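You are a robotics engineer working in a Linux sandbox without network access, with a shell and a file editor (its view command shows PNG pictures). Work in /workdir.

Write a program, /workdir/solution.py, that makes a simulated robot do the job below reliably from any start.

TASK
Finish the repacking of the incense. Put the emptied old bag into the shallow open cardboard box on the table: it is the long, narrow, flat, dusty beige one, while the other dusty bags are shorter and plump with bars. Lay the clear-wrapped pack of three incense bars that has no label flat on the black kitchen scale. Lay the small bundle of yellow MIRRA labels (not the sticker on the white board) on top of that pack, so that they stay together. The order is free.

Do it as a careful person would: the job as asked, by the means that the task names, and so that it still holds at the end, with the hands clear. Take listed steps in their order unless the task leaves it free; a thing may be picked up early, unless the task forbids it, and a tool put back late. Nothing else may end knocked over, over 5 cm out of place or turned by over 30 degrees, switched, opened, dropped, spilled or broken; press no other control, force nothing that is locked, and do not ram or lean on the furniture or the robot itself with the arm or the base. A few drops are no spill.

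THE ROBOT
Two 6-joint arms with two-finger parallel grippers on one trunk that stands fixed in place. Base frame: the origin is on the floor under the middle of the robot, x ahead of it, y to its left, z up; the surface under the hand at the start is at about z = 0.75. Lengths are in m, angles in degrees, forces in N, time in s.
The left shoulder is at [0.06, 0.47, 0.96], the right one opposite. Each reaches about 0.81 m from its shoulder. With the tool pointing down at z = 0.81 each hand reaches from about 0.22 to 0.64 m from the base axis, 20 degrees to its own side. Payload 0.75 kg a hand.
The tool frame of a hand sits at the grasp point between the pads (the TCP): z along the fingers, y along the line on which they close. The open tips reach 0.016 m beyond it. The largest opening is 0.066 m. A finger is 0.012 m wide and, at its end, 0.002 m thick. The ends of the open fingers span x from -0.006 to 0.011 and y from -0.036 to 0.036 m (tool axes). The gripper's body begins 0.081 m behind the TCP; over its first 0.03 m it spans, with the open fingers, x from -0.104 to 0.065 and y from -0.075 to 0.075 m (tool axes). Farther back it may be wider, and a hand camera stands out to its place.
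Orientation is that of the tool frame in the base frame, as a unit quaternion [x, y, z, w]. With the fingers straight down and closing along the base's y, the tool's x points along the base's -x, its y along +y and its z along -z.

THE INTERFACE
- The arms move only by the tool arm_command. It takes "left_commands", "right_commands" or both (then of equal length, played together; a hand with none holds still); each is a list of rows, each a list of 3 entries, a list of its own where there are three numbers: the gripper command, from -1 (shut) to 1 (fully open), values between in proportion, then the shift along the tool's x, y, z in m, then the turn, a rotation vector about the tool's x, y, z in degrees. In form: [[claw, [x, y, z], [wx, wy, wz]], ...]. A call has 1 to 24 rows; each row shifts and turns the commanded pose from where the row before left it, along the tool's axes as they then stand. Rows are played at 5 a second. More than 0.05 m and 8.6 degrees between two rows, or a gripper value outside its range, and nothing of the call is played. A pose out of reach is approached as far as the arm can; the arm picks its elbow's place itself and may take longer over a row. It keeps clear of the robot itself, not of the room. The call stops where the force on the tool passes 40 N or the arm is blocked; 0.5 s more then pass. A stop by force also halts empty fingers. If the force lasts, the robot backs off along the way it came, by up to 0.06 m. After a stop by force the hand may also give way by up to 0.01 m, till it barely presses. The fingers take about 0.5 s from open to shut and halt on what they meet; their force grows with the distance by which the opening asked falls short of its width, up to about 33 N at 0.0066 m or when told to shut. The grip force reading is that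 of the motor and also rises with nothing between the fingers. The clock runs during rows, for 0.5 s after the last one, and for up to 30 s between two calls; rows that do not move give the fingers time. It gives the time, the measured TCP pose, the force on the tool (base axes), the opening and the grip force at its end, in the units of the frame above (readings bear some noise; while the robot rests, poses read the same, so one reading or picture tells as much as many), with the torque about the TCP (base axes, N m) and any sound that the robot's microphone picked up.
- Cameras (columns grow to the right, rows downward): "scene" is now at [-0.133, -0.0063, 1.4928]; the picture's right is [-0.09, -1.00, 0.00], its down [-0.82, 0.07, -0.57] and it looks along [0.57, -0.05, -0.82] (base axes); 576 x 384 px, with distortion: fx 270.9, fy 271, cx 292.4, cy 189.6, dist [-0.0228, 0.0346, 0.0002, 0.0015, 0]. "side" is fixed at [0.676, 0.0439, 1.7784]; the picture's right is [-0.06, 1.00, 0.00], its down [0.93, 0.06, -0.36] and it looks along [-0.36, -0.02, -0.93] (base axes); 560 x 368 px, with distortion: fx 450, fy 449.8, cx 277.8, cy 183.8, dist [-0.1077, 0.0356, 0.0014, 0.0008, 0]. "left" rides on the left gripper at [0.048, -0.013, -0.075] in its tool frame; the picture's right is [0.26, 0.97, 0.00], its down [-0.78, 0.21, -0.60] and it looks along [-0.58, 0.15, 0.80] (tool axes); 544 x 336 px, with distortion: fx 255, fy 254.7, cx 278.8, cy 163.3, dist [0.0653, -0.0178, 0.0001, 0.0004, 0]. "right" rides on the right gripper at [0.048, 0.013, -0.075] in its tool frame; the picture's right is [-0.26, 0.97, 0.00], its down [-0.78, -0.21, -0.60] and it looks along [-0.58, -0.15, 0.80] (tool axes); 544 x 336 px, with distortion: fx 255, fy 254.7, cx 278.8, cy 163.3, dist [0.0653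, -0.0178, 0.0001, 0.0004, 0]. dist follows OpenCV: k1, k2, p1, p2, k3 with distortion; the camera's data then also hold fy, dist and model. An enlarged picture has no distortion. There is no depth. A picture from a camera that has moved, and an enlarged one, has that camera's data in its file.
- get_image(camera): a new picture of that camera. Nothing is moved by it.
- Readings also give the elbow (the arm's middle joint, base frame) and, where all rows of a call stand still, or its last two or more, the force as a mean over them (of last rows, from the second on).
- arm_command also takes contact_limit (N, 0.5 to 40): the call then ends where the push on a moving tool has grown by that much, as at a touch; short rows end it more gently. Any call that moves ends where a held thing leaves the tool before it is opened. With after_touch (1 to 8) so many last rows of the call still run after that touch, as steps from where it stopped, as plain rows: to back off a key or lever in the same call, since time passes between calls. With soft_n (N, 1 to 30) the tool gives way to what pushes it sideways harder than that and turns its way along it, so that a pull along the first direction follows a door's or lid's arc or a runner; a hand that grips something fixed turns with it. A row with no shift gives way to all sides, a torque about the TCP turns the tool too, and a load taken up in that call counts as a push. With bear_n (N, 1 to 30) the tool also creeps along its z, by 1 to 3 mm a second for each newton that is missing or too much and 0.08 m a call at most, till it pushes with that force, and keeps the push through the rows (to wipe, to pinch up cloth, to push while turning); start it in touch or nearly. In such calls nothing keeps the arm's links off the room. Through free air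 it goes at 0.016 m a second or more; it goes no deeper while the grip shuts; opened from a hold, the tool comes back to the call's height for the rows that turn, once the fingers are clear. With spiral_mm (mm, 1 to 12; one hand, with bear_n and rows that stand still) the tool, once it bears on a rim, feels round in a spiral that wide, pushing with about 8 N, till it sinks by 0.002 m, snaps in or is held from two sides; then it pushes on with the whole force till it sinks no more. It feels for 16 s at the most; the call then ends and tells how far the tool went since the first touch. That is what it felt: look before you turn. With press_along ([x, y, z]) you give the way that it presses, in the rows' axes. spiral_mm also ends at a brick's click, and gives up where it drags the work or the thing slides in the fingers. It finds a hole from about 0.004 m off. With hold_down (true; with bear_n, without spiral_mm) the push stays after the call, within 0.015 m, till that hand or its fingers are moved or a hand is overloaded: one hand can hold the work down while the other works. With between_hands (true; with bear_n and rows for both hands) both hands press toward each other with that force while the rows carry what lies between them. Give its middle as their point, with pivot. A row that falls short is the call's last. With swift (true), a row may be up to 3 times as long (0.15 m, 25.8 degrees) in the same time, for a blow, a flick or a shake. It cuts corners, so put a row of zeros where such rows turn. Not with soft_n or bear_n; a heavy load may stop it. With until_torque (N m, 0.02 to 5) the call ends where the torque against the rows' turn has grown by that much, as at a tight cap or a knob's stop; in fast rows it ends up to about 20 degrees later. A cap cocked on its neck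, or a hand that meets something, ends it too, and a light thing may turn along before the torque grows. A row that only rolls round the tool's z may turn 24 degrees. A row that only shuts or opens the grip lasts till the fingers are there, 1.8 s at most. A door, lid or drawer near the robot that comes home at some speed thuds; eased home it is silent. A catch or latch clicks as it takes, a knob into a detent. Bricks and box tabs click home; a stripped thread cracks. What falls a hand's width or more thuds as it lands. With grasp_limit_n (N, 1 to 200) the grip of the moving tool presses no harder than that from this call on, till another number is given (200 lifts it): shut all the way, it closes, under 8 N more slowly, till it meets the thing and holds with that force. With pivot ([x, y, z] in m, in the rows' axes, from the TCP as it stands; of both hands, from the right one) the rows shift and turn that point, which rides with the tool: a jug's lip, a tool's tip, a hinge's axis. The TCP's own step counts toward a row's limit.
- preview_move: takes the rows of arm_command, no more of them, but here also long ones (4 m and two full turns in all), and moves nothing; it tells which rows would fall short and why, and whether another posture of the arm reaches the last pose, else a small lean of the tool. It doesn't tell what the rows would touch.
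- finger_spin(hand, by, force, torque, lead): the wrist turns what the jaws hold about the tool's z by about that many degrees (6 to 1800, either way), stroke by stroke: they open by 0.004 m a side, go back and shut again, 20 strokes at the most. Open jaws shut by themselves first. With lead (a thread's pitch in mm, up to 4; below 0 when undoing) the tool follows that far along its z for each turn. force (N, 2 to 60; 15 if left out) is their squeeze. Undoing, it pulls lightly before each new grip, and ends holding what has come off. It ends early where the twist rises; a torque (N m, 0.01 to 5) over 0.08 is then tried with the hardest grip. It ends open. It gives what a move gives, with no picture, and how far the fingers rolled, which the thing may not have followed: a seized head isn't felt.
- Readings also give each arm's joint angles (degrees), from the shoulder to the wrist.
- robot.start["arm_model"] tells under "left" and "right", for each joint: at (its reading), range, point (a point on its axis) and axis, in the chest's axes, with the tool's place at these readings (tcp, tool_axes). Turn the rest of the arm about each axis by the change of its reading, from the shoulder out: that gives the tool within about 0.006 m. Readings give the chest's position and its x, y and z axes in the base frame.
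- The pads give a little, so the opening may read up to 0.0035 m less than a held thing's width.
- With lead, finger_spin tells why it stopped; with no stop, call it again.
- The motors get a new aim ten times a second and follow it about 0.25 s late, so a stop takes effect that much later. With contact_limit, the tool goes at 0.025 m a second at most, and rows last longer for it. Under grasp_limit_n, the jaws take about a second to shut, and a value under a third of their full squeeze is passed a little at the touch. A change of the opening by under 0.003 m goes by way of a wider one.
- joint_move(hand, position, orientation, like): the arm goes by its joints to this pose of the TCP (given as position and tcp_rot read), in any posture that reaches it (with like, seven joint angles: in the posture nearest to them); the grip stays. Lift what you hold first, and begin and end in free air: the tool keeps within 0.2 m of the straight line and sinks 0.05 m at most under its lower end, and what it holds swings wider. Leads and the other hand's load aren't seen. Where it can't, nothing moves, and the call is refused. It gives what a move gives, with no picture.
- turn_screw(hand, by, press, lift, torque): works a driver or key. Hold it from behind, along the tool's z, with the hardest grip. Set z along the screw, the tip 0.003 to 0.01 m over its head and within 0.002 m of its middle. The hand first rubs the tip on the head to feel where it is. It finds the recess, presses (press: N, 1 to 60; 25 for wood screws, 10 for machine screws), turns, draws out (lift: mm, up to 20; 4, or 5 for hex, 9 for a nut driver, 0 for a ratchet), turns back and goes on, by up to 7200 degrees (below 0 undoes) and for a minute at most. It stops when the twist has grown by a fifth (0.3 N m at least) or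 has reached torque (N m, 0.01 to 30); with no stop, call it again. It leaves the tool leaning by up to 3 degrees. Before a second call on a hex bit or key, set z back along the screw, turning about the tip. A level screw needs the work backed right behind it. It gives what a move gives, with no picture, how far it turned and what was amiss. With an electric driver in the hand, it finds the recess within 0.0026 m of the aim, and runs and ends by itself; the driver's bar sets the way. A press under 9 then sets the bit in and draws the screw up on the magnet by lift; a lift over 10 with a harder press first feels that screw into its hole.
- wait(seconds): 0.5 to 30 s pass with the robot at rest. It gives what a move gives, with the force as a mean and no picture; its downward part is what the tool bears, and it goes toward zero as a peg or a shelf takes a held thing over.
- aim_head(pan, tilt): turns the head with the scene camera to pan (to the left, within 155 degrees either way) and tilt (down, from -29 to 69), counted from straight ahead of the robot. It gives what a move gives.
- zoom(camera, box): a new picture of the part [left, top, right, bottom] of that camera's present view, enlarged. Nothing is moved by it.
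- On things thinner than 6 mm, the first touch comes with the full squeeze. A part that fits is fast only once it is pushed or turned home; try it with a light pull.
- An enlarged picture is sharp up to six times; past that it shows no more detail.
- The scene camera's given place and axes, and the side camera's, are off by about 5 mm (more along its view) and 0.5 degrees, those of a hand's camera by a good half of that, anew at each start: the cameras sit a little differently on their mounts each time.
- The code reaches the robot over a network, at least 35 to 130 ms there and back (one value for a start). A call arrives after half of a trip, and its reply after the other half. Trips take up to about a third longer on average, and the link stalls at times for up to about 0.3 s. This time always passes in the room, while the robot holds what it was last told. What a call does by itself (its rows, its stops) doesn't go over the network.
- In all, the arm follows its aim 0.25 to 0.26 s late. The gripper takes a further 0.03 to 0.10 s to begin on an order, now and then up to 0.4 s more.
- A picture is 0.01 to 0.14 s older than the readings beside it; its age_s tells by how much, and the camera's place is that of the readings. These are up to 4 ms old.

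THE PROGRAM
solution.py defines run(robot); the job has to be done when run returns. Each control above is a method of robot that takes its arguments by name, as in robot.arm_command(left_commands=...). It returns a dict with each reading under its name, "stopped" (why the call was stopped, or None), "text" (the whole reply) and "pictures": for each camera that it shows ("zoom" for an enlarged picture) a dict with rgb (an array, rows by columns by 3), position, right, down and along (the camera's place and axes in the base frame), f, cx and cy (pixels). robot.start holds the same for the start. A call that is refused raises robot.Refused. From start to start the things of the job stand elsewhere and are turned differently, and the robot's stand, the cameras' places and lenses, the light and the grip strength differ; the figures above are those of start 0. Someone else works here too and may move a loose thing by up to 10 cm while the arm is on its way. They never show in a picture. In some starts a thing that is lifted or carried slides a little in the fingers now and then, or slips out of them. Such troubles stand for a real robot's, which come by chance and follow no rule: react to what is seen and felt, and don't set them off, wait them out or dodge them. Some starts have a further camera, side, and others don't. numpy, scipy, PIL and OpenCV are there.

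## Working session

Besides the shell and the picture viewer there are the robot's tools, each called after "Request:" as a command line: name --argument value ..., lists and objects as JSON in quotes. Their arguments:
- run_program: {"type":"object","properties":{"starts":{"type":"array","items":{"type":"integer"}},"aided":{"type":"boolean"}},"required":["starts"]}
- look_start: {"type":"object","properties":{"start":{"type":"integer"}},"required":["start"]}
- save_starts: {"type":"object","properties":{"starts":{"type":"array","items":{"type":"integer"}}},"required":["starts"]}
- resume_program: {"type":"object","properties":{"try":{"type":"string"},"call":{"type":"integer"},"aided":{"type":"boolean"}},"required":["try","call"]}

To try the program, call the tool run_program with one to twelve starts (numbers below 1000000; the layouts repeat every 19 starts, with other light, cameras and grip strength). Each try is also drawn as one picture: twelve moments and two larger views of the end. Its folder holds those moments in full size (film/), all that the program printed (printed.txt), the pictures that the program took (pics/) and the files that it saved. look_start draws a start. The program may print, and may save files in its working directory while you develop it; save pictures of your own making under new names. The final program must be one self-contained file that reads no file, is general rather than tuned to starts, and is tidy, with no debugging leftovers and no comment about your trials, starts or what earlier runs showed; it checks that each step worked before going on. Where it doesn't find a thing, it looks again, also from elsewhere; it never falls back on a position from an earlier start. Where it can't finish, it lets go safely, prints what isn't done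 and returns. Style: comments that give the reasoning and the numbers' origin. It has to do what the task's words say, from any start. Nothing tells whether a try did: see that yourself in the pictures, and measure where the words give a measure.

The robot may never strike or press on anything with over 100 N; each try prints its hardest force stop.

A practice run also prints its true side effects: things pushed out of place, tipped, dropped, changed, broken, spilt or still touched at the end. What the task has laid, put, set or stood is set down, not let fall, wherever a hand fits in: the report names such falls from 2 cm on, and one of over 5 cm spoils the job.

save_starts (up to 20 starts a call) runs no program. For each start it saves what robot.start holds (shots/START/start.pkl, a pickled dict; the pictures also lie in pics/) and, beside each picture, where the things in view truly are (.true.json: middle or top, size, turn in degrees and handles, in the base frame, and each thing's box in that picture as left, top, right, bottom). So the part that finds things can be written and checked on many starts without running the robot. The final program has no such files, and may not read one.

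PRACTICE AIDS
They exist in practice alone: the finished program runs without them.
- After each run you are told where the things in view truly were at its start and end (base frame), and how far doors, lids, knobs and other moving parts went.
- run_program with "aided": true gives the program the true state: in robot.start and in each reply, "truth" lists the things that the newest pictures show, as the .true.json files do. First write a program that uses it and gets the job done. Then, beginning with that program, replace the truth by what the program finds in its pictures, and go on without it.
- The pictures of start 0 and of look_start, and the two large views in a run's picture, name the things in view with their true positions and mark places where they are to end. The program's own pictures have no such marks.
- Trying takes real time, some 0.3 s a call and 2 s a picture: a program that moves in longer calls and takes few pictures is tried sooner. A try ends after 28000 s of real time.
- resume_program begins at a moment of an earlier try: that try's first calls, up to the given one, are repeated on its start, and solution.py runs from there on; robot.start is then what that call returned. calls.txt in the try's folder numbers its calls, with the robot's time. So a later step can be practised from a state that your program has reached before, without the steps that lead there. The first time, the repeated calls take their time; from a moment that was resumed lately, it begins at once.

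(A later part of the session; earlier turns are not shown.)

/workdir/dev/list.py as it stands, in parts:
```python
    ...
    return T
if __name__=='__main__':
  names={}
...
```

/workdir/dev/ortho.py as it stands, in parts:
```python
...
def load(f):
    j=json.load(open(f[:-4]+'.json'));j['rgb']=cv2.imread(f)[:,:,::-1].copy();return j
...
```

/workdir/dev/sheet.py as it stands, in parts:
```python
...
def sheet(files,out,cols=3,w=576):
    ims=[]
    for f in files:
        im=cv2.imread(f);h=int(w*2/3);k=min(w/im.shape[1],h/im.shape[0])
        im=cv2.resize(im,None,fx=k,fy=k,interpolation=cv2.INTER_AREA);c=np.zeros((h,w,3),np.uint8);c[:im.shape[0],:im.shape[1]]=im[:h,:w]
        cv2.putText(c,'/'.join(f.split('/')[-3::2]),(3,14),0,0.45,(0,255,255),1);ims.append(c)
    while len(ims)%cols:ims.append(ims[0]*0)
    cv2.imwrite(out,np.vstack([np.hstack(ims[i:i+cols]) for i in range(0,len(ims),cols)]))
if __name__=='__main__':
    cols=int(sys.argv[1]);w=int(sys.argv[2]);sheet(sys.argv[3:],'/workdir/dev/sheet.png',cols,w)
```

```bash
cd /workdir; grep -l "passed" runs/*/log.txt runs/*/printed.txt 2>/dev/null; grep -h "passed" runs/00[2-7]*/{log,printed}.txt 2>/dev/null | cut -c1-250; cat dev/e2.py; cut -c1-200 runs/005_start0/printed.txt | head -60
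```

```text
runs/007_start13/log.txt
runs/008_start24/log.txt
runs/008_start26/log.txt
runs/008_start29/log.txt
runs/008_start32/log.txt
runs/010_start43/log.txt
runs/011_start51/log.txt
runs/013_start102/log.txt
runs/013_start104/log.txt
runs/013_start105/log.txt
runs/013_start107/log.txt
runs/013_start108/log.txt
runs/013_start109/log.txt
runs/013_start111/log.txt
runs/013_start102/printed.txt
runs/013_start104/printed.txt
runs/013_start105/printed.txt
runs/013_start107/printed.txt
runs/013_start108/printed.txt
runs/013_start109/printed.txt
runs/013_start111/printed.txt
go         t=12.9 p=[0.5535 0.0872 0.8234] err=[  -6.5496    1.2    -112.6261] rerr=[ 4.3  5.5 -0.5] F=[ 11.2 -10.8   2.8] gap=0.002 gf=33.0 stop=stopped in row 1 (left hand): the force on the tool passed i
def run(robot):
    L=Arm(robot,'left');Rr=Arm(robot,'right')
    Rr.go([0.28,-0.4,1.1],rot(0))
    robot.aim_head(pan=10,tilt=50)
    sc=robot.get_image(camera='scene')['pictures']['scene'];sd=robot.start['pictures']['side']
    b=T(robot.start,'empty dusty bag');c=np.array(b['centre']);box=np.array(T(robot.start,'order box')['top'])
    g=c+[-0.10,-0.008,0]
    hd=4
    L.grip=0.75
    L.go([g[0],g[1],0.88],rot(hd,0))
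    L.go([g[0],g[1],0.785],step=0.02)
    touch(L)
    robot.get_image(camera='left')
    L.jaw(-1,3)
    r=zoom_at(robot,'scene',sc,c+[0.05,0,0],3.5);rep(r)
    L.go(L.cp+[0,0,0.022])
    for i in range(4):
        L.go(L.cp+[-0.025,0.0,0.0],step=0.008)
        r=zoom_at(robot,'side',sd,c+[0.05,0,0],2.5);rep(r)
        r=zoom_at(robot,'scene',sc,c+[0.15,0,0],6);rep(r,['dusty pino bag'])
    for i in range(3):
        L.go(L.cp+[0,0,0.05],step=0.015)
        r=zoom_at(robot,'scene',sc,c+[0,0,0.08],3);rep(r)
go         t=2.2 p=[ 0.2816 -0.3985  1.0963] err=[ 1.6  1.5 -3.7] rerr=[0.5 0.2 0.1] F=[11.5  4.6  4.5] gap=0.0659 gf=0.0 stop=
go         t=5.2 p=[0.4012 0.1102 0.8834] err=[-2.8  1.2  3.4] rerr=[ 0.1  0.2 -0.3] F=[-13.3  13.6  -1.3] gap=0.058 gf=0.1 stop=
go         t=6.9 p=[0.4063 0.1061 0.7923] err=[ 2.3 -2.9  7.3] rerr=[-0.2 -0.4  0. ] F=[ 4.1 -3.4  3.7] gap=0.058 gf=0.0 stop=
touch      t=9.1 p=[0.4046 0.1082 0.7676] err=[ 0.6 -0.8 27.6] rerr=[0.1 0.1 0. ] F=[ 1.1 -1.9 -1.8] gap=0.058 gf=0.1 stop=stopped in row 8 (left hand): the force on the tool changed 
jaw        t=11.2 p=[0.4036 0.1088 0.7674] err=[-0.4 -0.2 -0.2] rerr=[0.2 0.5 0.1] F=[10.1 -9.9  0.3] gap=0.0017 gf=18.6 stop=
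     empty dusty bag [0.503, 0.113, 0.757] [[0.651, 0.107, 0.752], [0.646, 0.154, 0.753], [0.354, 0.106, 0.754], [0.373, 0.073, 0.751]] 0.779
     label slip [0.477, 0.112, 0.751] 1.0 0.752
     dusty pino bag [0.703, 0.099, 0.757] [[0.809, 0.086, 0.751], [0.801, 0.142, 0.752], [0.596, 0.103, 0.755], [0.604, 0.065, 0.756]] 0.767
     open order box [0.418, 0.276, 0.787] -89.0 None
go         t=12.2 p=[0.4019 0.1105 0.7799] err=[-2.1  1.5 -9.7] rerr=[0.8 0.7 0. ] F=[ 11.  -11.6  -6.5] gap=0.0017 gf=18.5 stop=
go         t=13.6 p=[0.3782 0.1121 0.7823] err=[-0.8  3.1 -7.3] rerr=[1.  0.8 0. ] F=[ 14.2 -13.8  -6. ] gap=0.0017 gf=18.3 stop=
     empty dusty bag [0.477, 0.114, 0.765] [[0.626, 0.106, 0.753], [0.621, 0.152, 0.752], [0.328, 0.11, 0.77], [0.343, 0.08, 0.77]] 0.794
     label slip [0.453, 0.114, 0.764] 1.0 0.77
     dusty pino bag [0.679, 0.098, 0.757] [[0.784, 0.086, 0.751], [0.776, 0.142, 0.752], [0.571, 0.102, 0.756], [0.58, 0.064, 0.756]] 0.768
     open order box [0.418, 0.276, 0.787] -89.0 None
     dusty pino bag [0.679, 0.098, 0.757] [[0.784, 0.086, 0.751], [0.776, 0.142, 0.752], [0.571, 0.102, 0.756], [0.58, 0.064, 0.756]] 0.768
go         t=15.2 p=[0.3537 0.1116 0.7837] err=[-0.3  2.6 -5.9] rerr=[1.  0.7 0. ] F=[ 12.7 -13.6  -6.8] gap=0.0017 gf=18.8 stop=
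     empty dusty bag [0.453, 0.113, 0.766] [[0.601, 0.103, 0.752], [0.597, 0.15, 0.752], [0.304, 0.109, 0.771], [0.322, 0.076, 0.768]] 0.795
     label slip [0.438, 0.111, 0.764] 1.0 0.769
     dusty pino bag [0.654, 0.095, 0.757] [[0.759, 0.082, 0.751], [0.752, 0.138, 0.752], [0.547, 0.1, 0.756], [0.555, 0.062, 0.756]] 0.768
     open order box [0.418, 0.276, 0.787] -89.0 None
     dusty pino bag [0.654, 0.095, 0.757] [[0.759, 0.082, 0.751], [0.752, 0.138, 0.752], [0.547, 0.1, 0.756], [0.555, 0.062, 0.756]] 0.768
go         t=16.9 p=[0.3295 0.1125 0.7847] err=[ 0.5  3.5 -4.9] rerr=[1.  0.7 0. ] F=[ 11.9 -12.9  -5.3] gap=0.0017 gf=18.3 stop=
     empty dusty bag [0.429, 0.113, 0.767] [[0.577, 0.101, 0.752], [0.573, 0.148, 0.753], [0.279, 0.11, 0.772], [0.298, 0.077, 0.769]] 0.796
     label slip [0.422, 0.113, 0.763] 1.0 0.769
     dusty pino bag [0.63, 0.092, 0.757] [[0.735, 0.077, 0.751], [0.728, 0.133, 0.752], [0.522, 0.099, 0.756], [0.53, 0.061, 0.755]] 0.768
     open order box [0.418, 0.276, 0.787] -89.0 None
     dusty pino bag [0.63, 0.092, 0.757] [[0.735, 0.077, 0.751], [0.728, 0.133, 0.752], [0.522, 0.099, 0.756], [0.53, 0.061, 0.755]] 0.768
go         t=18.5 p=[0.3048 0.1123 0.7856] err=[ 0.8  3.3 -4. ] rerr=[1.  0.6 0. ] F=[  9.9 -12.7  -5.1] gap=0.0017 gf=18.3 stop=
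     empty dusty bag [0.403, 0.112, 0.767] [[0.551, 0.1, 0.752], [0.548, 0.146, 0.753], [0.254, 0.11, 0.773], [0.273, 0.076, 0.77]] 0.797
     label slip [0.397, 0.111, 0.764] 1.0 0.77
     dusty pino bag [0.604, 0.092, 0.757] [[0.71, 0.077, 0.751], [0.702, 0.133, 0.751], [0.497, 0.097, 0.756], [0.505, 0.059, 0.755]] 0.767
     open order box [0.418, 0.276, 0.787] -89.0 None
     dusty pino bag [0.604, 0.092, 0.757] [[0.71, 0.077, 0.751], [0.702, 0.133, 0.751], [0.497, 0.097, 0.756], [0.505, 0.059, 0.755]] 0.767
go         t=20.2 p=[0.3018 0.1134 0.8322] err=[-2.2  4.4 -7.4] rerr=[1.3 0.8 0. ] F=[-1.5  2.1 -9. ] gap=0.0017 gf=18.0 stop=
     empty dusty bag [0.395, 0.112, 0.794] [[0.534, 0.101, 0.752], [0.532, 0.146, 0.754], [0.252, 0.112, 0.821], [0.27, 0.078, 0.817]] 0.843
     label slip [0.401, 0.11, 0.789] 1.0 0.799
     dusty pino bag [0.587, 0.092, 0.757] [[0.693, 0.078, 0.751], [0.685, 0.134, 0.752], [0.48, 0.098, 0.757], [0.488, 0.06, 0.755]] 0.768
     open order box [0.418, 0.276, 0.787] -89.0 None
go         t=21.7 p=[0.3025 0.1114 0.8824] err=[-1.5  2.4 -7.2] rerr=[1.3 0.8 0. ] F=[-0.9  1.4 -8.2] gap=0.0017 gf=18.4 stop=
     empty dusty bag [0.381, 0.112, 0.822] [[0.502, 0.103, 0.752], [0.5, 0.148, 0.755], [0.253, 0.11, 0.871], [0.272, 0.076, 0.868]] 0.893
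     label slip [0.409, 0.11, 0.795] 0.84 0.812
     dusty pino bag [0.555, 0.094, 0.757] [[0.66, 0.079, 0.75], [0.654, 0.134, 0.753], [0.449, 0.1, 0.759], [0.455, 0.063, 0.756]] 0.77
     open order box [0.418, 0.276, 0.787] -89.0 None
go         t=23.2 p=[0.3022 0.1111 0.9316] err=[-1.8  2.1 -8. ] rerr=[1.3 0.8 0. ] F=[-0.2  0.8 -7.9] gap=0.0017 gf=18.4 stop=
     empty dusty bag [0.353, 0.114, 0.849] [[0.442, 0.109, 0.752], [0.44, 0.152, 0.755], [0.253, 0.111, 0.921], [0.271, 0.077, 0.917]] 0.942
     label slip [0.383, 0.119, 0.786] 0.55 0.808
     dusty pino bag [0.495, 0.097, 0.758] [[0.599, 0.081, 0.75], [0.594, 0.135, 0.757], [0.391, 0.104, 0.765], [0.4, 0.064, 0.756]] 0.774
     open order box [0.418, 0.276, 0.787] -89.0 None
```

View /workdir/runs/013_start102/film.png

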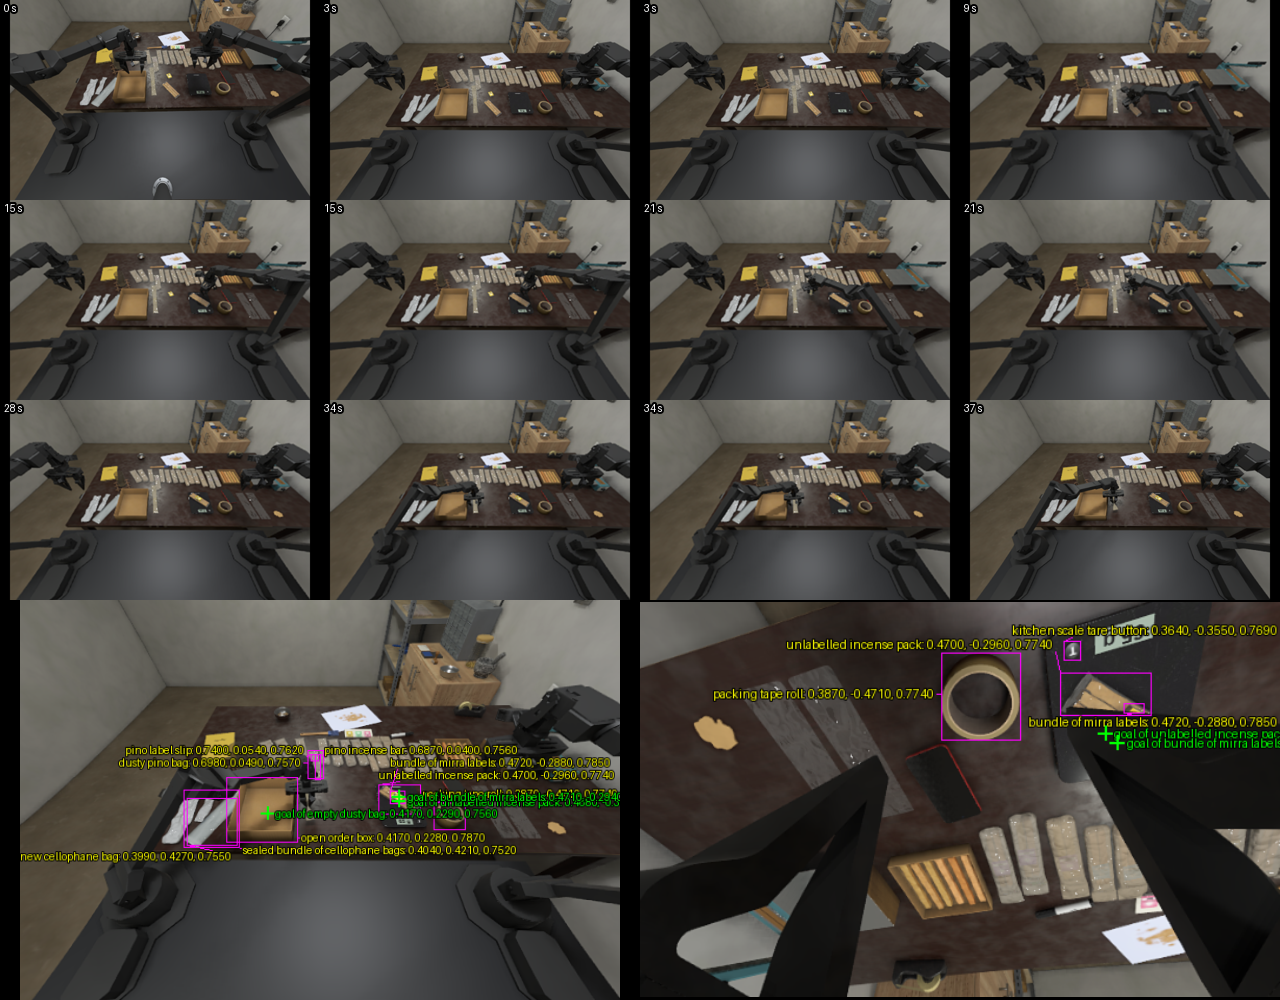

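```bash
cd /workdir; for n in 100 101 103 106 110; do echo == $n; sed -n '/^bag/,$p' runs/013_start$n/log.txt | grep -v 'incense bar' | cut -c1-200 | grep -v "W[123] " ; done
cat > dev/show.py <<'EOF'
import sys,pickle,cv2,numpy as np
def grid(ims,cols,out='/workdir/dev/sheet.png'):
    h=max(i.shape[0] for i in ims);w=max(i.shape[1] for i in ims);cs=[]
    for i in ims:
        c=np.zeros((h,w,3),np.uint8);c[:i.shape[0],:i.shape[1]]=i;cs.append(c)
    while len(cs)%cols:cs.append(cs[0]*0)
    cv2.imwrite(out,np.vstack([np.hstack(cs[i:i+cols]) for i in range(0,len(cs),cols)])[:,:,::-1])
def lab(im,t):
    im=np.ascontiguousarray(im);cv2.putText(im,t,(3,13),0,0.45,(255,255,0),1);return im
if __name__=='__main__':
    cols,w=int(sys.argv[1]),int(sys.argv[2]);tags=sys.argv[3].split(',');ims=[]
    for n in sys.argv[4:]:
        for r in pickle.load(open(f'/workdir/data/{n}.pkl','rb')):
            if r['tag'] in tags:
                im=r['pic']['rgb'];k=w/im.shape[1];ims.append(lab(cv2.resize(im,None,fx=k,fy=k,interpolation=cv2.INTER_AREA),n+' '+r['tag']))
    grid(ims,cols)
EOF
python3 dev/show.py 4 400 "lifted bag" a10{0..9} a110 a111
```

```text
== 100
bag [0.4181 0.0582] 5.453918888591256 0 (1.01, 0.1, 0.2)
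l t=30.0 p=[0.4214 0.056  0.8811] err=[ 0.8 -2.4  5.1] h=5 a=0 F=[3.7, -4.4, 5.8] gap=0.0661 
l t=31.0 p=[0.4223 0.0547 0.8068] err=[ 1.7 -3.7  5.8] h=5 a=0 F=[4.7, -4.1, 5.8] gap=0.052 
l t=32.6 p=[0.422  0.0551 0.7674] err=[ 1.4 -3.3 -0.6] h=5 a=0 F=[-1.7, 3.1, 1.9] gap=0.0522 
   landed 1.4
l t=34.4 p=[0.4194 0.0627 0.7903] err=[ -6.2   3.8 -25.7] h=5 a=0 F=[-1.7, 1.6, -8.0] gap=0.0014 
l t=37.1 p=[0.5832 0.0912 0.9964] err=[  1.8  -1.4 -33. ] h=-39 a=34 F=[-1.5, 1.1, -8.2] gap=0.0014 
l t=38.8 p=[0.4728 0.1812 1.0069] err=[  5.9  -5.2 -19.1] h=-39 a=0 F=[22.1, -16.1, 5.7] gap=0.0014 
l t=39.9 p=[0.4527 0.1961 0.9511] err=[  1.3  -2.9 -14.9] h=-39 a=0 F=[20.2, -13.5, 2.9] gap=0.0014 
l t=42.0 p=[0.3919 0.2423 0.7865] err=[ 2.7 -7.   5.5] h=-39 a=0 F=[3.6, -3.0, 5.7] gap=0.0014 
     W5 empty dusty bag [0.435, 0.197, 0.797] [[0.542, 0.136, 0.829], [0.359, 0.3, 0.777], [0.332, 0.268, 0.782], [0.526, 0.122, 0.79]] 0.832
     W5 open order box [0.407, 0.238, 0.788] -84.0 None
     W5 dusty pino bag [0.57, 0.097, 0.771] [[0.672, 0.091, 0.761], [0.485, 0.132, 0.794], [0.475, 0.112, 0.77], [0.661, 0.05, 0.76]] 0.811
l t=45.4 p=[0.3946 0.2417 0.9507] err=[ -2.   -1.6 -15.3] h=-39 a=0 F=[-1.2, -0.8, -9.1] gap=0.0655 
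     end empty dusty bag [0.449, 0.192, 0.803] [[0.541, 0.122, 0.81], [0.409, 0.309, 0.777], [0.378, 0.286, 0.758], [0.467, 0.126, 0.812]] 0.834
     end open order box [0.407, 0.238, 0.788] -84.0 None
     end dusty pino bag [0.569, 0.099, 0.765] [[0.67, 0.096, 0.768], [0.484, 0.133, 0.779], [0.474, 0.111, 0.757], [0.661, 0.052, 0.755]] 0.796
l t=47.4 p=[0.3048 0.4495 1.0747] err=[ 4.8 -0.5 -5.3] h=0 a=0 F=[11.2, -0.9, 4.8] gap=0.0655 
== 101
bag [0.4181 0.0582] 5.453918888591256 0 (1.04, 0.1, 0.2)
l t=32.7 p=[0.4231 0.057  0.885 ] err=[ 2.5 -1.4  9. ] h=5 a=0 F=[2.9, -2.4, 5.7] gap=0.066 
l t=34.0 p=[0.424  0.0552 0.8093] err=[ 3.4 -3.2  8.3] h=5 a=0 F=[3.6, -3.2, 5.3] gap=0.0521 
l t=35.8 p=[0.4223 0.0572 0.7681] err=[ 1.7 -1.2  0.1] h=5 a=0 F=[-1.6, 3.8, 1.0] gap=0.052 
   landed 2.1
l t=41.8 p=[0.421  0.0625 0.7948] err=[ -4.6   3.6 -21.2] h=5 a=0 F=[-1.6, -0.4, -7.4] gap=0.0015 
l t=44.5 p=[0.5799 0.0922 1.0328] err=[ -0.9  -0.9 -26.6] h=-39 a=37 F=[0.8, -1.9, -6.1] gap=0.0015 
l t=46.3 p=[0.4692 0.182  1.042 ] err=[  2.3  -4.4 -14. ] h=-39 a=0 F=[20.2, -15.6, 7.4] gap=0.0015 
l t=47.7 p=[0.4515 0.198  0.9542] err=[  0.1  -1.  -11.8] h=-39 a=0 F=[17.3, -13.0, 1.3] gap=0.0015 
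l t=49.8 p=[0.3933 0.2449 0.7872] err=[ 4.1 -4.4  6.2] h=-39 a=0 F=[1.4, -1.7, 5.3] gap=0.0015 
     W5 empty dusty bag [0.459, 0.231, 0.796] [[0.589, 0.218, 0.809], [0.357, 0.297, 0.782], [0.334, 0.262, 0.784], [0.572, 0.185, 0.783]] 0.828
     W5 open order box [0.391, 0.23, 0.787] -88.0 None
     W5 dusty pino bag [0.603, 0.143, 0.768] [[0.695, 0.099, 0.769], [0.532, 0.203, 0.784], [0.522, 0.19, 0.758], [0.67, 0.066, 0.761]] 0.802
l t=53.1 p=[0.3955 0.2433 0.9537] err=[ -1.1   0.  -12.3] h=-39 a=0 F=[1.4, 0.5, -7.3] gap=0.0657 
     end empty dusty bag [0.484, 0.235, 0.791] [[0.604, 0.23, 0.775], [0.394, 0.299, 0.767], [0.368, 0.267, 0.757], [0.582, 0.2, 0.759]] 0.826
     end open order box [0.391, 0.23, 0.788] -88.0 None
     end dusty pino bag [0.607, 0.151, 0.759] [[0.703, 0.113, 0.761], [0.544, 0.22, 0.774], [0.522, 0.19, 0.754], [0.675, 0.073, 0.755]] 0.782
l t=55.0 p=[0.3042 0.4477 1.0778] err=[ 4.2 -2.3 -2.2] h=0 a=0 F=[10.9, -1.7, 4.6] gap=0.0657 
== 103
bag [0.4181 0.1082] 5.4539188885912555 0 (1.01, 0.14, 0.21)
l t=27.8 p=[0.4236 0.1072 0.8828] err=[ 3.  -1.2  6.8] h=5 a=0 F=[3.3, -1.8, 6.0] gap=0.0662 
l t=28.8 p=[0.4251 0.1058 0.8093] err=[ 4.5 -2.6  8.3] h=5 a=0 F=[3.9, -3.8, 4.2] gap=0.0522 
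l t=30.5 p=[0.425  0.1057 0.7671] err=[ 4.4 -2.7 -0.9] h=5 a=0 F=[11.2, -10.1, -2.2] gap=0.0528 
   landed 1.1
l t=32.0 p=[0.4208 0.1126 0.7985] err=[ -4.8   3.7 -17.5] h=5 a=0 F=[-2.7, 1.0, -8.1] gap=0.0015 
l t=34.6 p=[0.5832 0.141  1.0027] err=[  0.4  -0.5 -26.5] h=-39 a=27 F=[0.5, -0.6, -6.8] gap=0.0015 
l t=36.5 p=[0.4411 0.2557 1.0155] err=[  5.3  -5.9 -10.5] h=-39 a=0 F=[15.6, -10.5, 3.1] gap=0.0015 
l t=37.6 p=[0.4531 0.2478 0.9742] err=[ 1.7 -1.2  8.2] h=-39 a=0 F=[2.5, -0.6, 6.5] gap=0.0015 
l t=39.7 p=[0.3856 0.3007 0.7889] err=[ 4.2 -4.9  7.9] h=-39 a=0 F=[3.4, -2.9, 6.0] gap=0.0015 
     W5 empty dusty bag [0.418, 0.246, 0.797] [[0.51, 0.19, 0.825], [0.339, 0.348, 0.779], [0.322, 0.309, 0.78], [0.498, 0.163, 0.801]] 0.828
     W5 open order box [0.416, 0.279, 0.787] -88.0 None
     W5 dusty pino bag [0.543, 0.146, 0.777] [[0.644, 0.154, 0.759], [0.451, 0.167, 0.814], [0.447, 0.15, 0.78], [0.639, 0.109, 0.754]] 0.82
l t=42.1 p=[0.3942 0.2964 0.9531] err=[ -2.4   3.1 -12.9] h=-39 a=0 F=[0.7, 0.8, -7.6] gap=0.066 
     end empty dusty bag [0.426, 0.231, 0.817] [[0.505, 0.146, 0.816], [0.387, 0.347, 0.791], [0.38, 0.335, 0.796], [0.5, 0.143, 0.812]] 0.844
     end open order box [0.416, 0.279, 0.788] -88.0 None
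     end dusty pino bag [0.54, 0.146, 0.766] [[0.643, 0.153, 0.762], [0.452, 0.169, 0.776], [0.446, 0.152, 0.757], [0.638, 0.109, 0.757]] 0.8
l t=43.8 p=[0.3014 0.4496 1.0747] err=[ 1.4 -0.4 -5.3] h=0 a=0 F=[5.2, -0.7, -2.0] gap=0.066 
== 106
bag [0.4181 0.0582] 5.453918888591256 0 (1.01, 0.1, 0.2)
l t=33.1 p=[0.422  0.0572 0.8864] err=[ 1.4 -1.2 10.4] h=5 a=0 F=[3.6, -3.2, 5.4] gap=0.0661 
l t=34.2 p=[0.4222 0.0571 0.8104] err=[ 1.6 -1.3  9.4] h=5 a=0 F=[4.5, -3.0, 4.1] gap=0.0522 
l t=35.9 p=[0.4224 0.057  0.7672] err=[ 1.8 -1.4 -0.8] h=5 a=0 F=[5.4, -6.5, -1.5] gap=0.0519 
   landed 1.2
l t=37.6 p=[0.4208 0.0628 0.7969] err=[ -4.8   3.9 -19.1] h=5 a=0 F=[-2.1, 1.1, -7.9] gap=0.0016 
l t=40.3 p=[0.5793 0.0933 1.0054] err=[ -2.1   0.7 -24. ] h=-39 a=34 F=[-0.3, 0.0, -6.9] gap=0.0016 
l t=42.2 p=[0.4696 0.1821 1.0124] err=[  2.7  -4.3 -13.6] h=-39 a=0 F=[21.5, -15.2, 4.9] gap=0.0016 
l t=43.4 p=[0.4514 0.1958 0.9551] err=[  0.   -3.2 -10.9] h=-39 a=0 F=[18.8, -13.9, 1.7] gap=0.0016 
l t=45.6 p=[0.3925 0.2433 0.7873] err=[ 3.3 -6.   6.3] h=-39 a=0 F=[2.3, -2.5, 4.5] gap=0.0016 
     W5 empty dusty bag [0.432, 0.184, 0.795] [[0.528, 0.12, 0.83], [0.358, 0.289, 0.758], [0.333, 0.257, 0.772], [0.515, 0.108, 0.791]] 0.83
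     W5 open order box [0.417, 0.226, 0.787] -89.0 None
     W5 dusty pino bag [0.56, 0.089, 0.771] [[0.662, 0.092, 0.76], [0.471, 0.113, 0.78], [0.464, 0.096, 0.769], [0.655, 0.049, 0.759]] 0.811
l t=48.9 p=[0.3925 0.2452 0.9541] err=[ -4.1   1.9 -11.9] h=-39 a=0 F=[-0.7, -0.2, -8.8] gap=0.066 
     end empty dusty bag [0.436, 0.176, 0.805] [[0.525, 0.103, 0.822], [0.39, 0.285, 0.758], [0.357, 0.257, 0.757], [0.459, 0.105, 0.806]] 0.838
     end open order box [0.418, 0.226, 0.787] -89.0 None
     end dusty pino bag [0.559, 0.09, 0.766] [[0.662, 0.092, 0.762], [0.47, 0.114, 0.776], [0.464, 0.096, 0.757], [0.654, 0.049, 0.761]] 0.799
l t=50.9 p=[0.3025 0.4503 1.0752] err=[ 2.5  0.3 -4.8] h=0 a=0 F=[6.5, -0.9, -0.3] gap=0.066 
== 110
bag [0.4681 0.1082] 5.453918888591257 0 (1.04, 0.07, 0.18)
l t=30.6 p=[0.4745 0.108  0.8876] err=[ 3.9 -0.4 11.6] h=5 a=0 F=[3.7, -1.1, 5.2] gap=0.0659 
l t=31.9 p=[0.4732 0.1085 0.8108] err=[2.6 0.1 9.8] h=5 a=0 F=[3.7, -2.6, 5.4] gap=0.0521 
l t=33.7 p=[0.4743 0.1068 0.7684] err=[ 3.7 -1.6  0.4] h=5 a=0 F=[14.6, -11.1, 1.4] gap=0.0521 
   landed 2.4
l t=35.3 p=[0.4697 0.1122 0.7956] err=[ -5.9   3.3 -20.4] h=5 a=0 F=[-0.3, -0.2, -8.7] gap=0.0015 
l t=38.4 p=[0.6327 0.1448 1.0392] err=[  1.9  -0.2 -20.1] h=-42 a=42 F=[0.6, 0.0, -4.4] gap=0.0015 
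l t=40.5 p=[0.527  0.2105 1.0413] err=[  3.6  -0.9 -16.1] h=-42 a=8 F=[16.7, -9.2, 1.7] gap=0.0015 
l t=42.1 p=[0.4852 0.2411 0.9534] err=[ -2.7  -2.2 -12.6] h=-42 a=0 F=[20.7, -11.5, 2.6] gap=0.0015 
l t=44.5 p=[0.4462 0.2789 0.7888] err=[ 2.9 -4.5  7.8] h=-42 a=0 F=[3.2, -2.1, 4.9] gap=0.0015 
     W5 empty dusty bag [0.51, 0.254, 0.798] [[0.637, 0.236, 0.802], [0.42, 0.331, 0.787], [0.389, 0.302, 0.784], [0.622, 0.195, 0.8]] 0.827
     W5 open order box [0.455, 0.272, 0.787] -92.0 None
     W5 dusty pino bag [0.659, 0.162, 0.789] [[0.753, 0.154, 0.75], [0.582, 0.214, 0.829], [0.572, 0.174, 0.83], [0.737, 0.108, 0.751]] 0.839
l t=47.3 p=[0.4345 0.2893 0.9539] err=[ -1.   -1.1 -12.1] h=-42 a=0 F=[-2.0, -0.1, -7.3] gap=0.066 
     end empty dusty bag [0.51, 0.256, 0.798] [[0.635, 0.237, 0.795], [0.42, 0.332, 0.758], [0.389, 0.303, 0.757], [0.621, 0.194, 0.798]] 0.829
     end open order box [0.455, 0.272, 0.787] -92.0 None
     end dusty pino bag [0.659, 0.162, 0.789] [[0.753, 0.154, 0.75], [0.583, 0.214, 0.828], [0.572, 0.174, 0.83], [0.738, 0.107, 0.751]] 0.839
l t=49.2 p=[0.3041 0.4499 1.0774] err=[ 4.1 -0.1 -2.6] h=0 a=0 F=[10.7, -1.2, 5.2] gap=0.066 
```

View /workdir/dev/sheet.png

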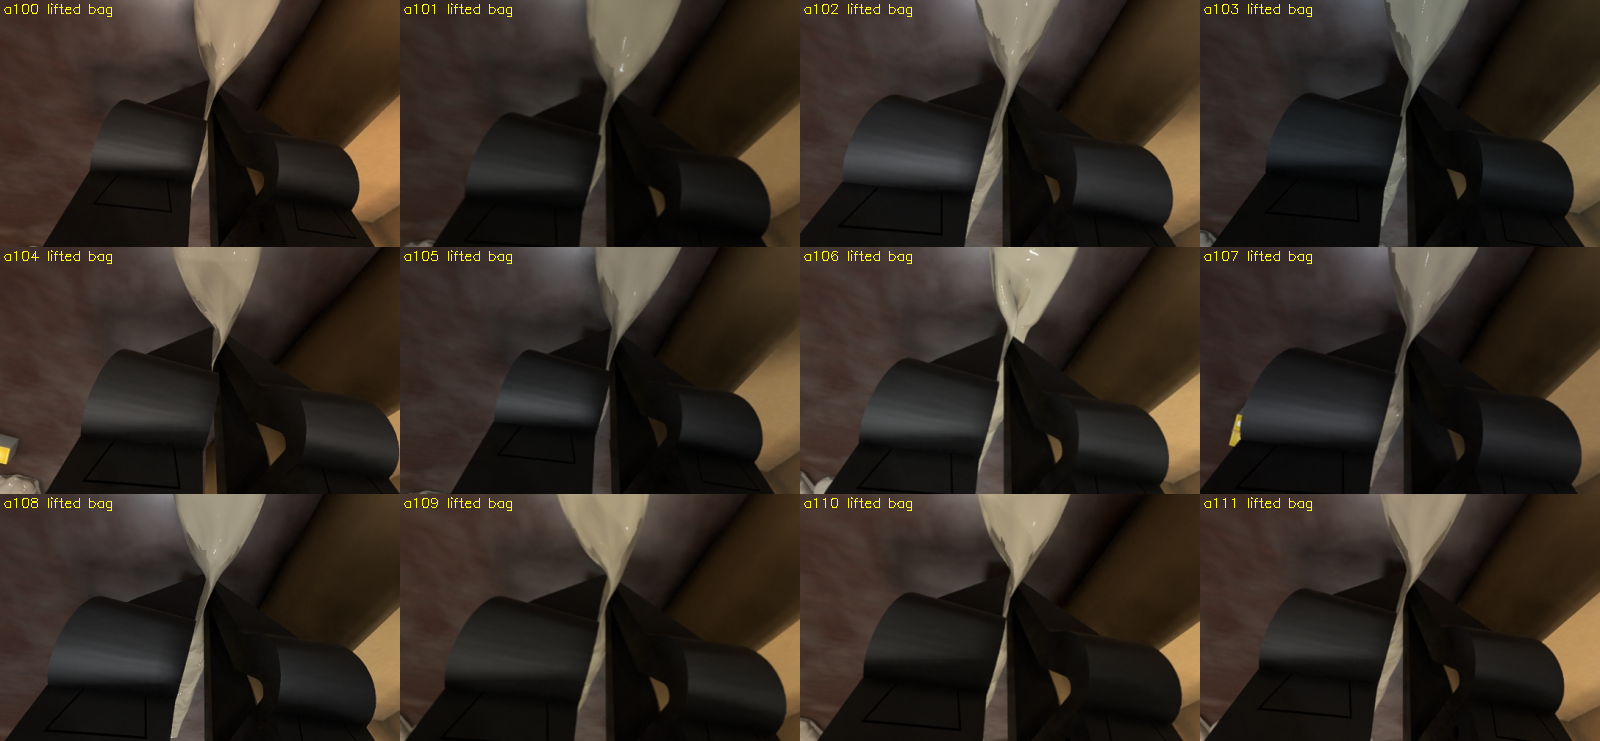

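```bash
cd /workdir; python3 dev/show.py 5 384 "watch W1,watch W2,watch W3,watch W5,watch end" a100 a101 a103 a106 a110; grep -h "W[123] .*\(pino bag\|empty\)" runs/013_start1{00,06,10}/log.txt | cut -c1-170
```

```text
     W1 empty dusty bag [0.59, 0.096, 0.919] [[0.629, 0.123, 0.813], [0.557, 0.141, 0.96], [0.53, 0.108, 0.962], [0.595, 0.064, 0.971]] 1.0
     W1 dusty pino bag [0.663, 0.061, 0.785] [[0.762, 0.069, 0.756], [0.58, 0.088, 0.827], [0.57, 0.054, 0.811], [0.753, 0.024, 0.75]] 0.839
     W2 empty dusty bag [0.499, 0.164, 0.933] [[0.576, 0.151, 0.828], [0.438, 0.239, 1.001], [0.412, 0.206, 1.006], [0.565, 0.113, 0.83]] 1.019
     W2 dusty pino bag [0.6, 0.09, 0.793] [[0.699, 0.083, 0.764], [0.521, 0.125, 0.836], [0.508, 0.099, 0.821], [0.684, 0.044, 0.757]] 0.853
     W3 empty dusty bag [0.478, 0.164, 0.888] [[0.56, 0.125, 0.829], [0.419, 0.254, 0.945], [0.392, 0.221, 0.95], [0.547, 0.102, 0.8]] 0.963
     W3 dusty pino bag [0.59, 0.085, 0.774] [[0.692, 0.085, 0.761], [0.502, 0.113, 0.8], [0.494, 0.091, 0.776], [0.683, 0.042, 0.759]] 0.817
     W1 empty dusty bag [0.585, 0.089, 0.924] [[0.621, 0.112, 0.811], [0.556, 0.126, 0.954], [0.528, 0.098, 0.969], [0.617, 0.077, 0.819]] 1.009
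     W1 dusty pino bag [0.655, 0.059, 0.787] [[0.754, 0.065, 0.758], [0.569, 0.084, 0.826], [0.561, 0.054, 0.813], [0.746, 0.024, 0.757]] 0.844
     W2 empty dusty bag [0.492, 0.16, 0.928] [[0.561, 0.148, 0.825], [0.428, 0.228, 0.985], [0.407, 0.194, 1.0], [0.551, 0.11, 0.826]] 1.011
     W2 dusty pino bag [0.588, 0.089, 0.791] [[0.687, 0.087, 0.761], [0.508, 0.123, 0.836], [0.494, 0.096, 0.814], [0.675, 0.045, 0.756]] 0.848
     W3 empty dusty bag [0.476, 0.155, 0.888] [[0.55, 0.127, 0.831], [0.41, 0.242, 0.928], [0.389, 0.207, 0.943], [0.539, 0.107, 0.801]] 0.953
     W3 dusty pino bag [0.581, 0.087, 0.774] [[0.683, 0.088, 0.759], [0.489, 0.11, 0.779], [0.484, 0.094, 0.775], [0.674, 0.042, 0.758]] 0.817
     W1 empty dusty bag [0.643, 0.137, 0.96] [[0.69, 0.159, 0.846], [0.611, 0.186, 1.006], [0.583, 0.154, 1.001], [0.682, 0.121, 0.844]] 1.045
     W1 dusty pino bag [0.712, 0.106, 0.802] [[0.803, 0.115, 0.755], [0.633, 0.124, 0.855], [0.625, 0.099, 0.846], [0.793, 0.074, 0.757]] 0.875
     W2 empty dusty bag [0.555, 0.2, 0.961] [[0.635, 0.202, 0.856], [0.497, 0.261, 1.037], [0.468, 0.23, 1.033], [0.617, 0.167, 0.846]] 1.051
     W2 dusty pino bag [0.646, 0.148, 0.803] [[0.739, 0.141, 0.759], [0.566, 0.179, 0.847], [0.556, 0.161, 0.84], [0.721, 0.1, 0.755]] 0.875
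     W3 empty dusty bag [0.538, 0.228, 0.896] [[0.646, 0.23, 0.816], [0.458, 0.293, 0.955], [0.428, 0.263, 0.952], [0.622, 0.193, 0.803]] 0.966
     W3 dusty pino bag [0.659, 0.161, 0.791] [[0.752, 0.154, 0.751], [0.584, 0.214, 0.828], [0.57, 0.172, 0.829], [0.738, 0.109, 0.75]] 0.841
```

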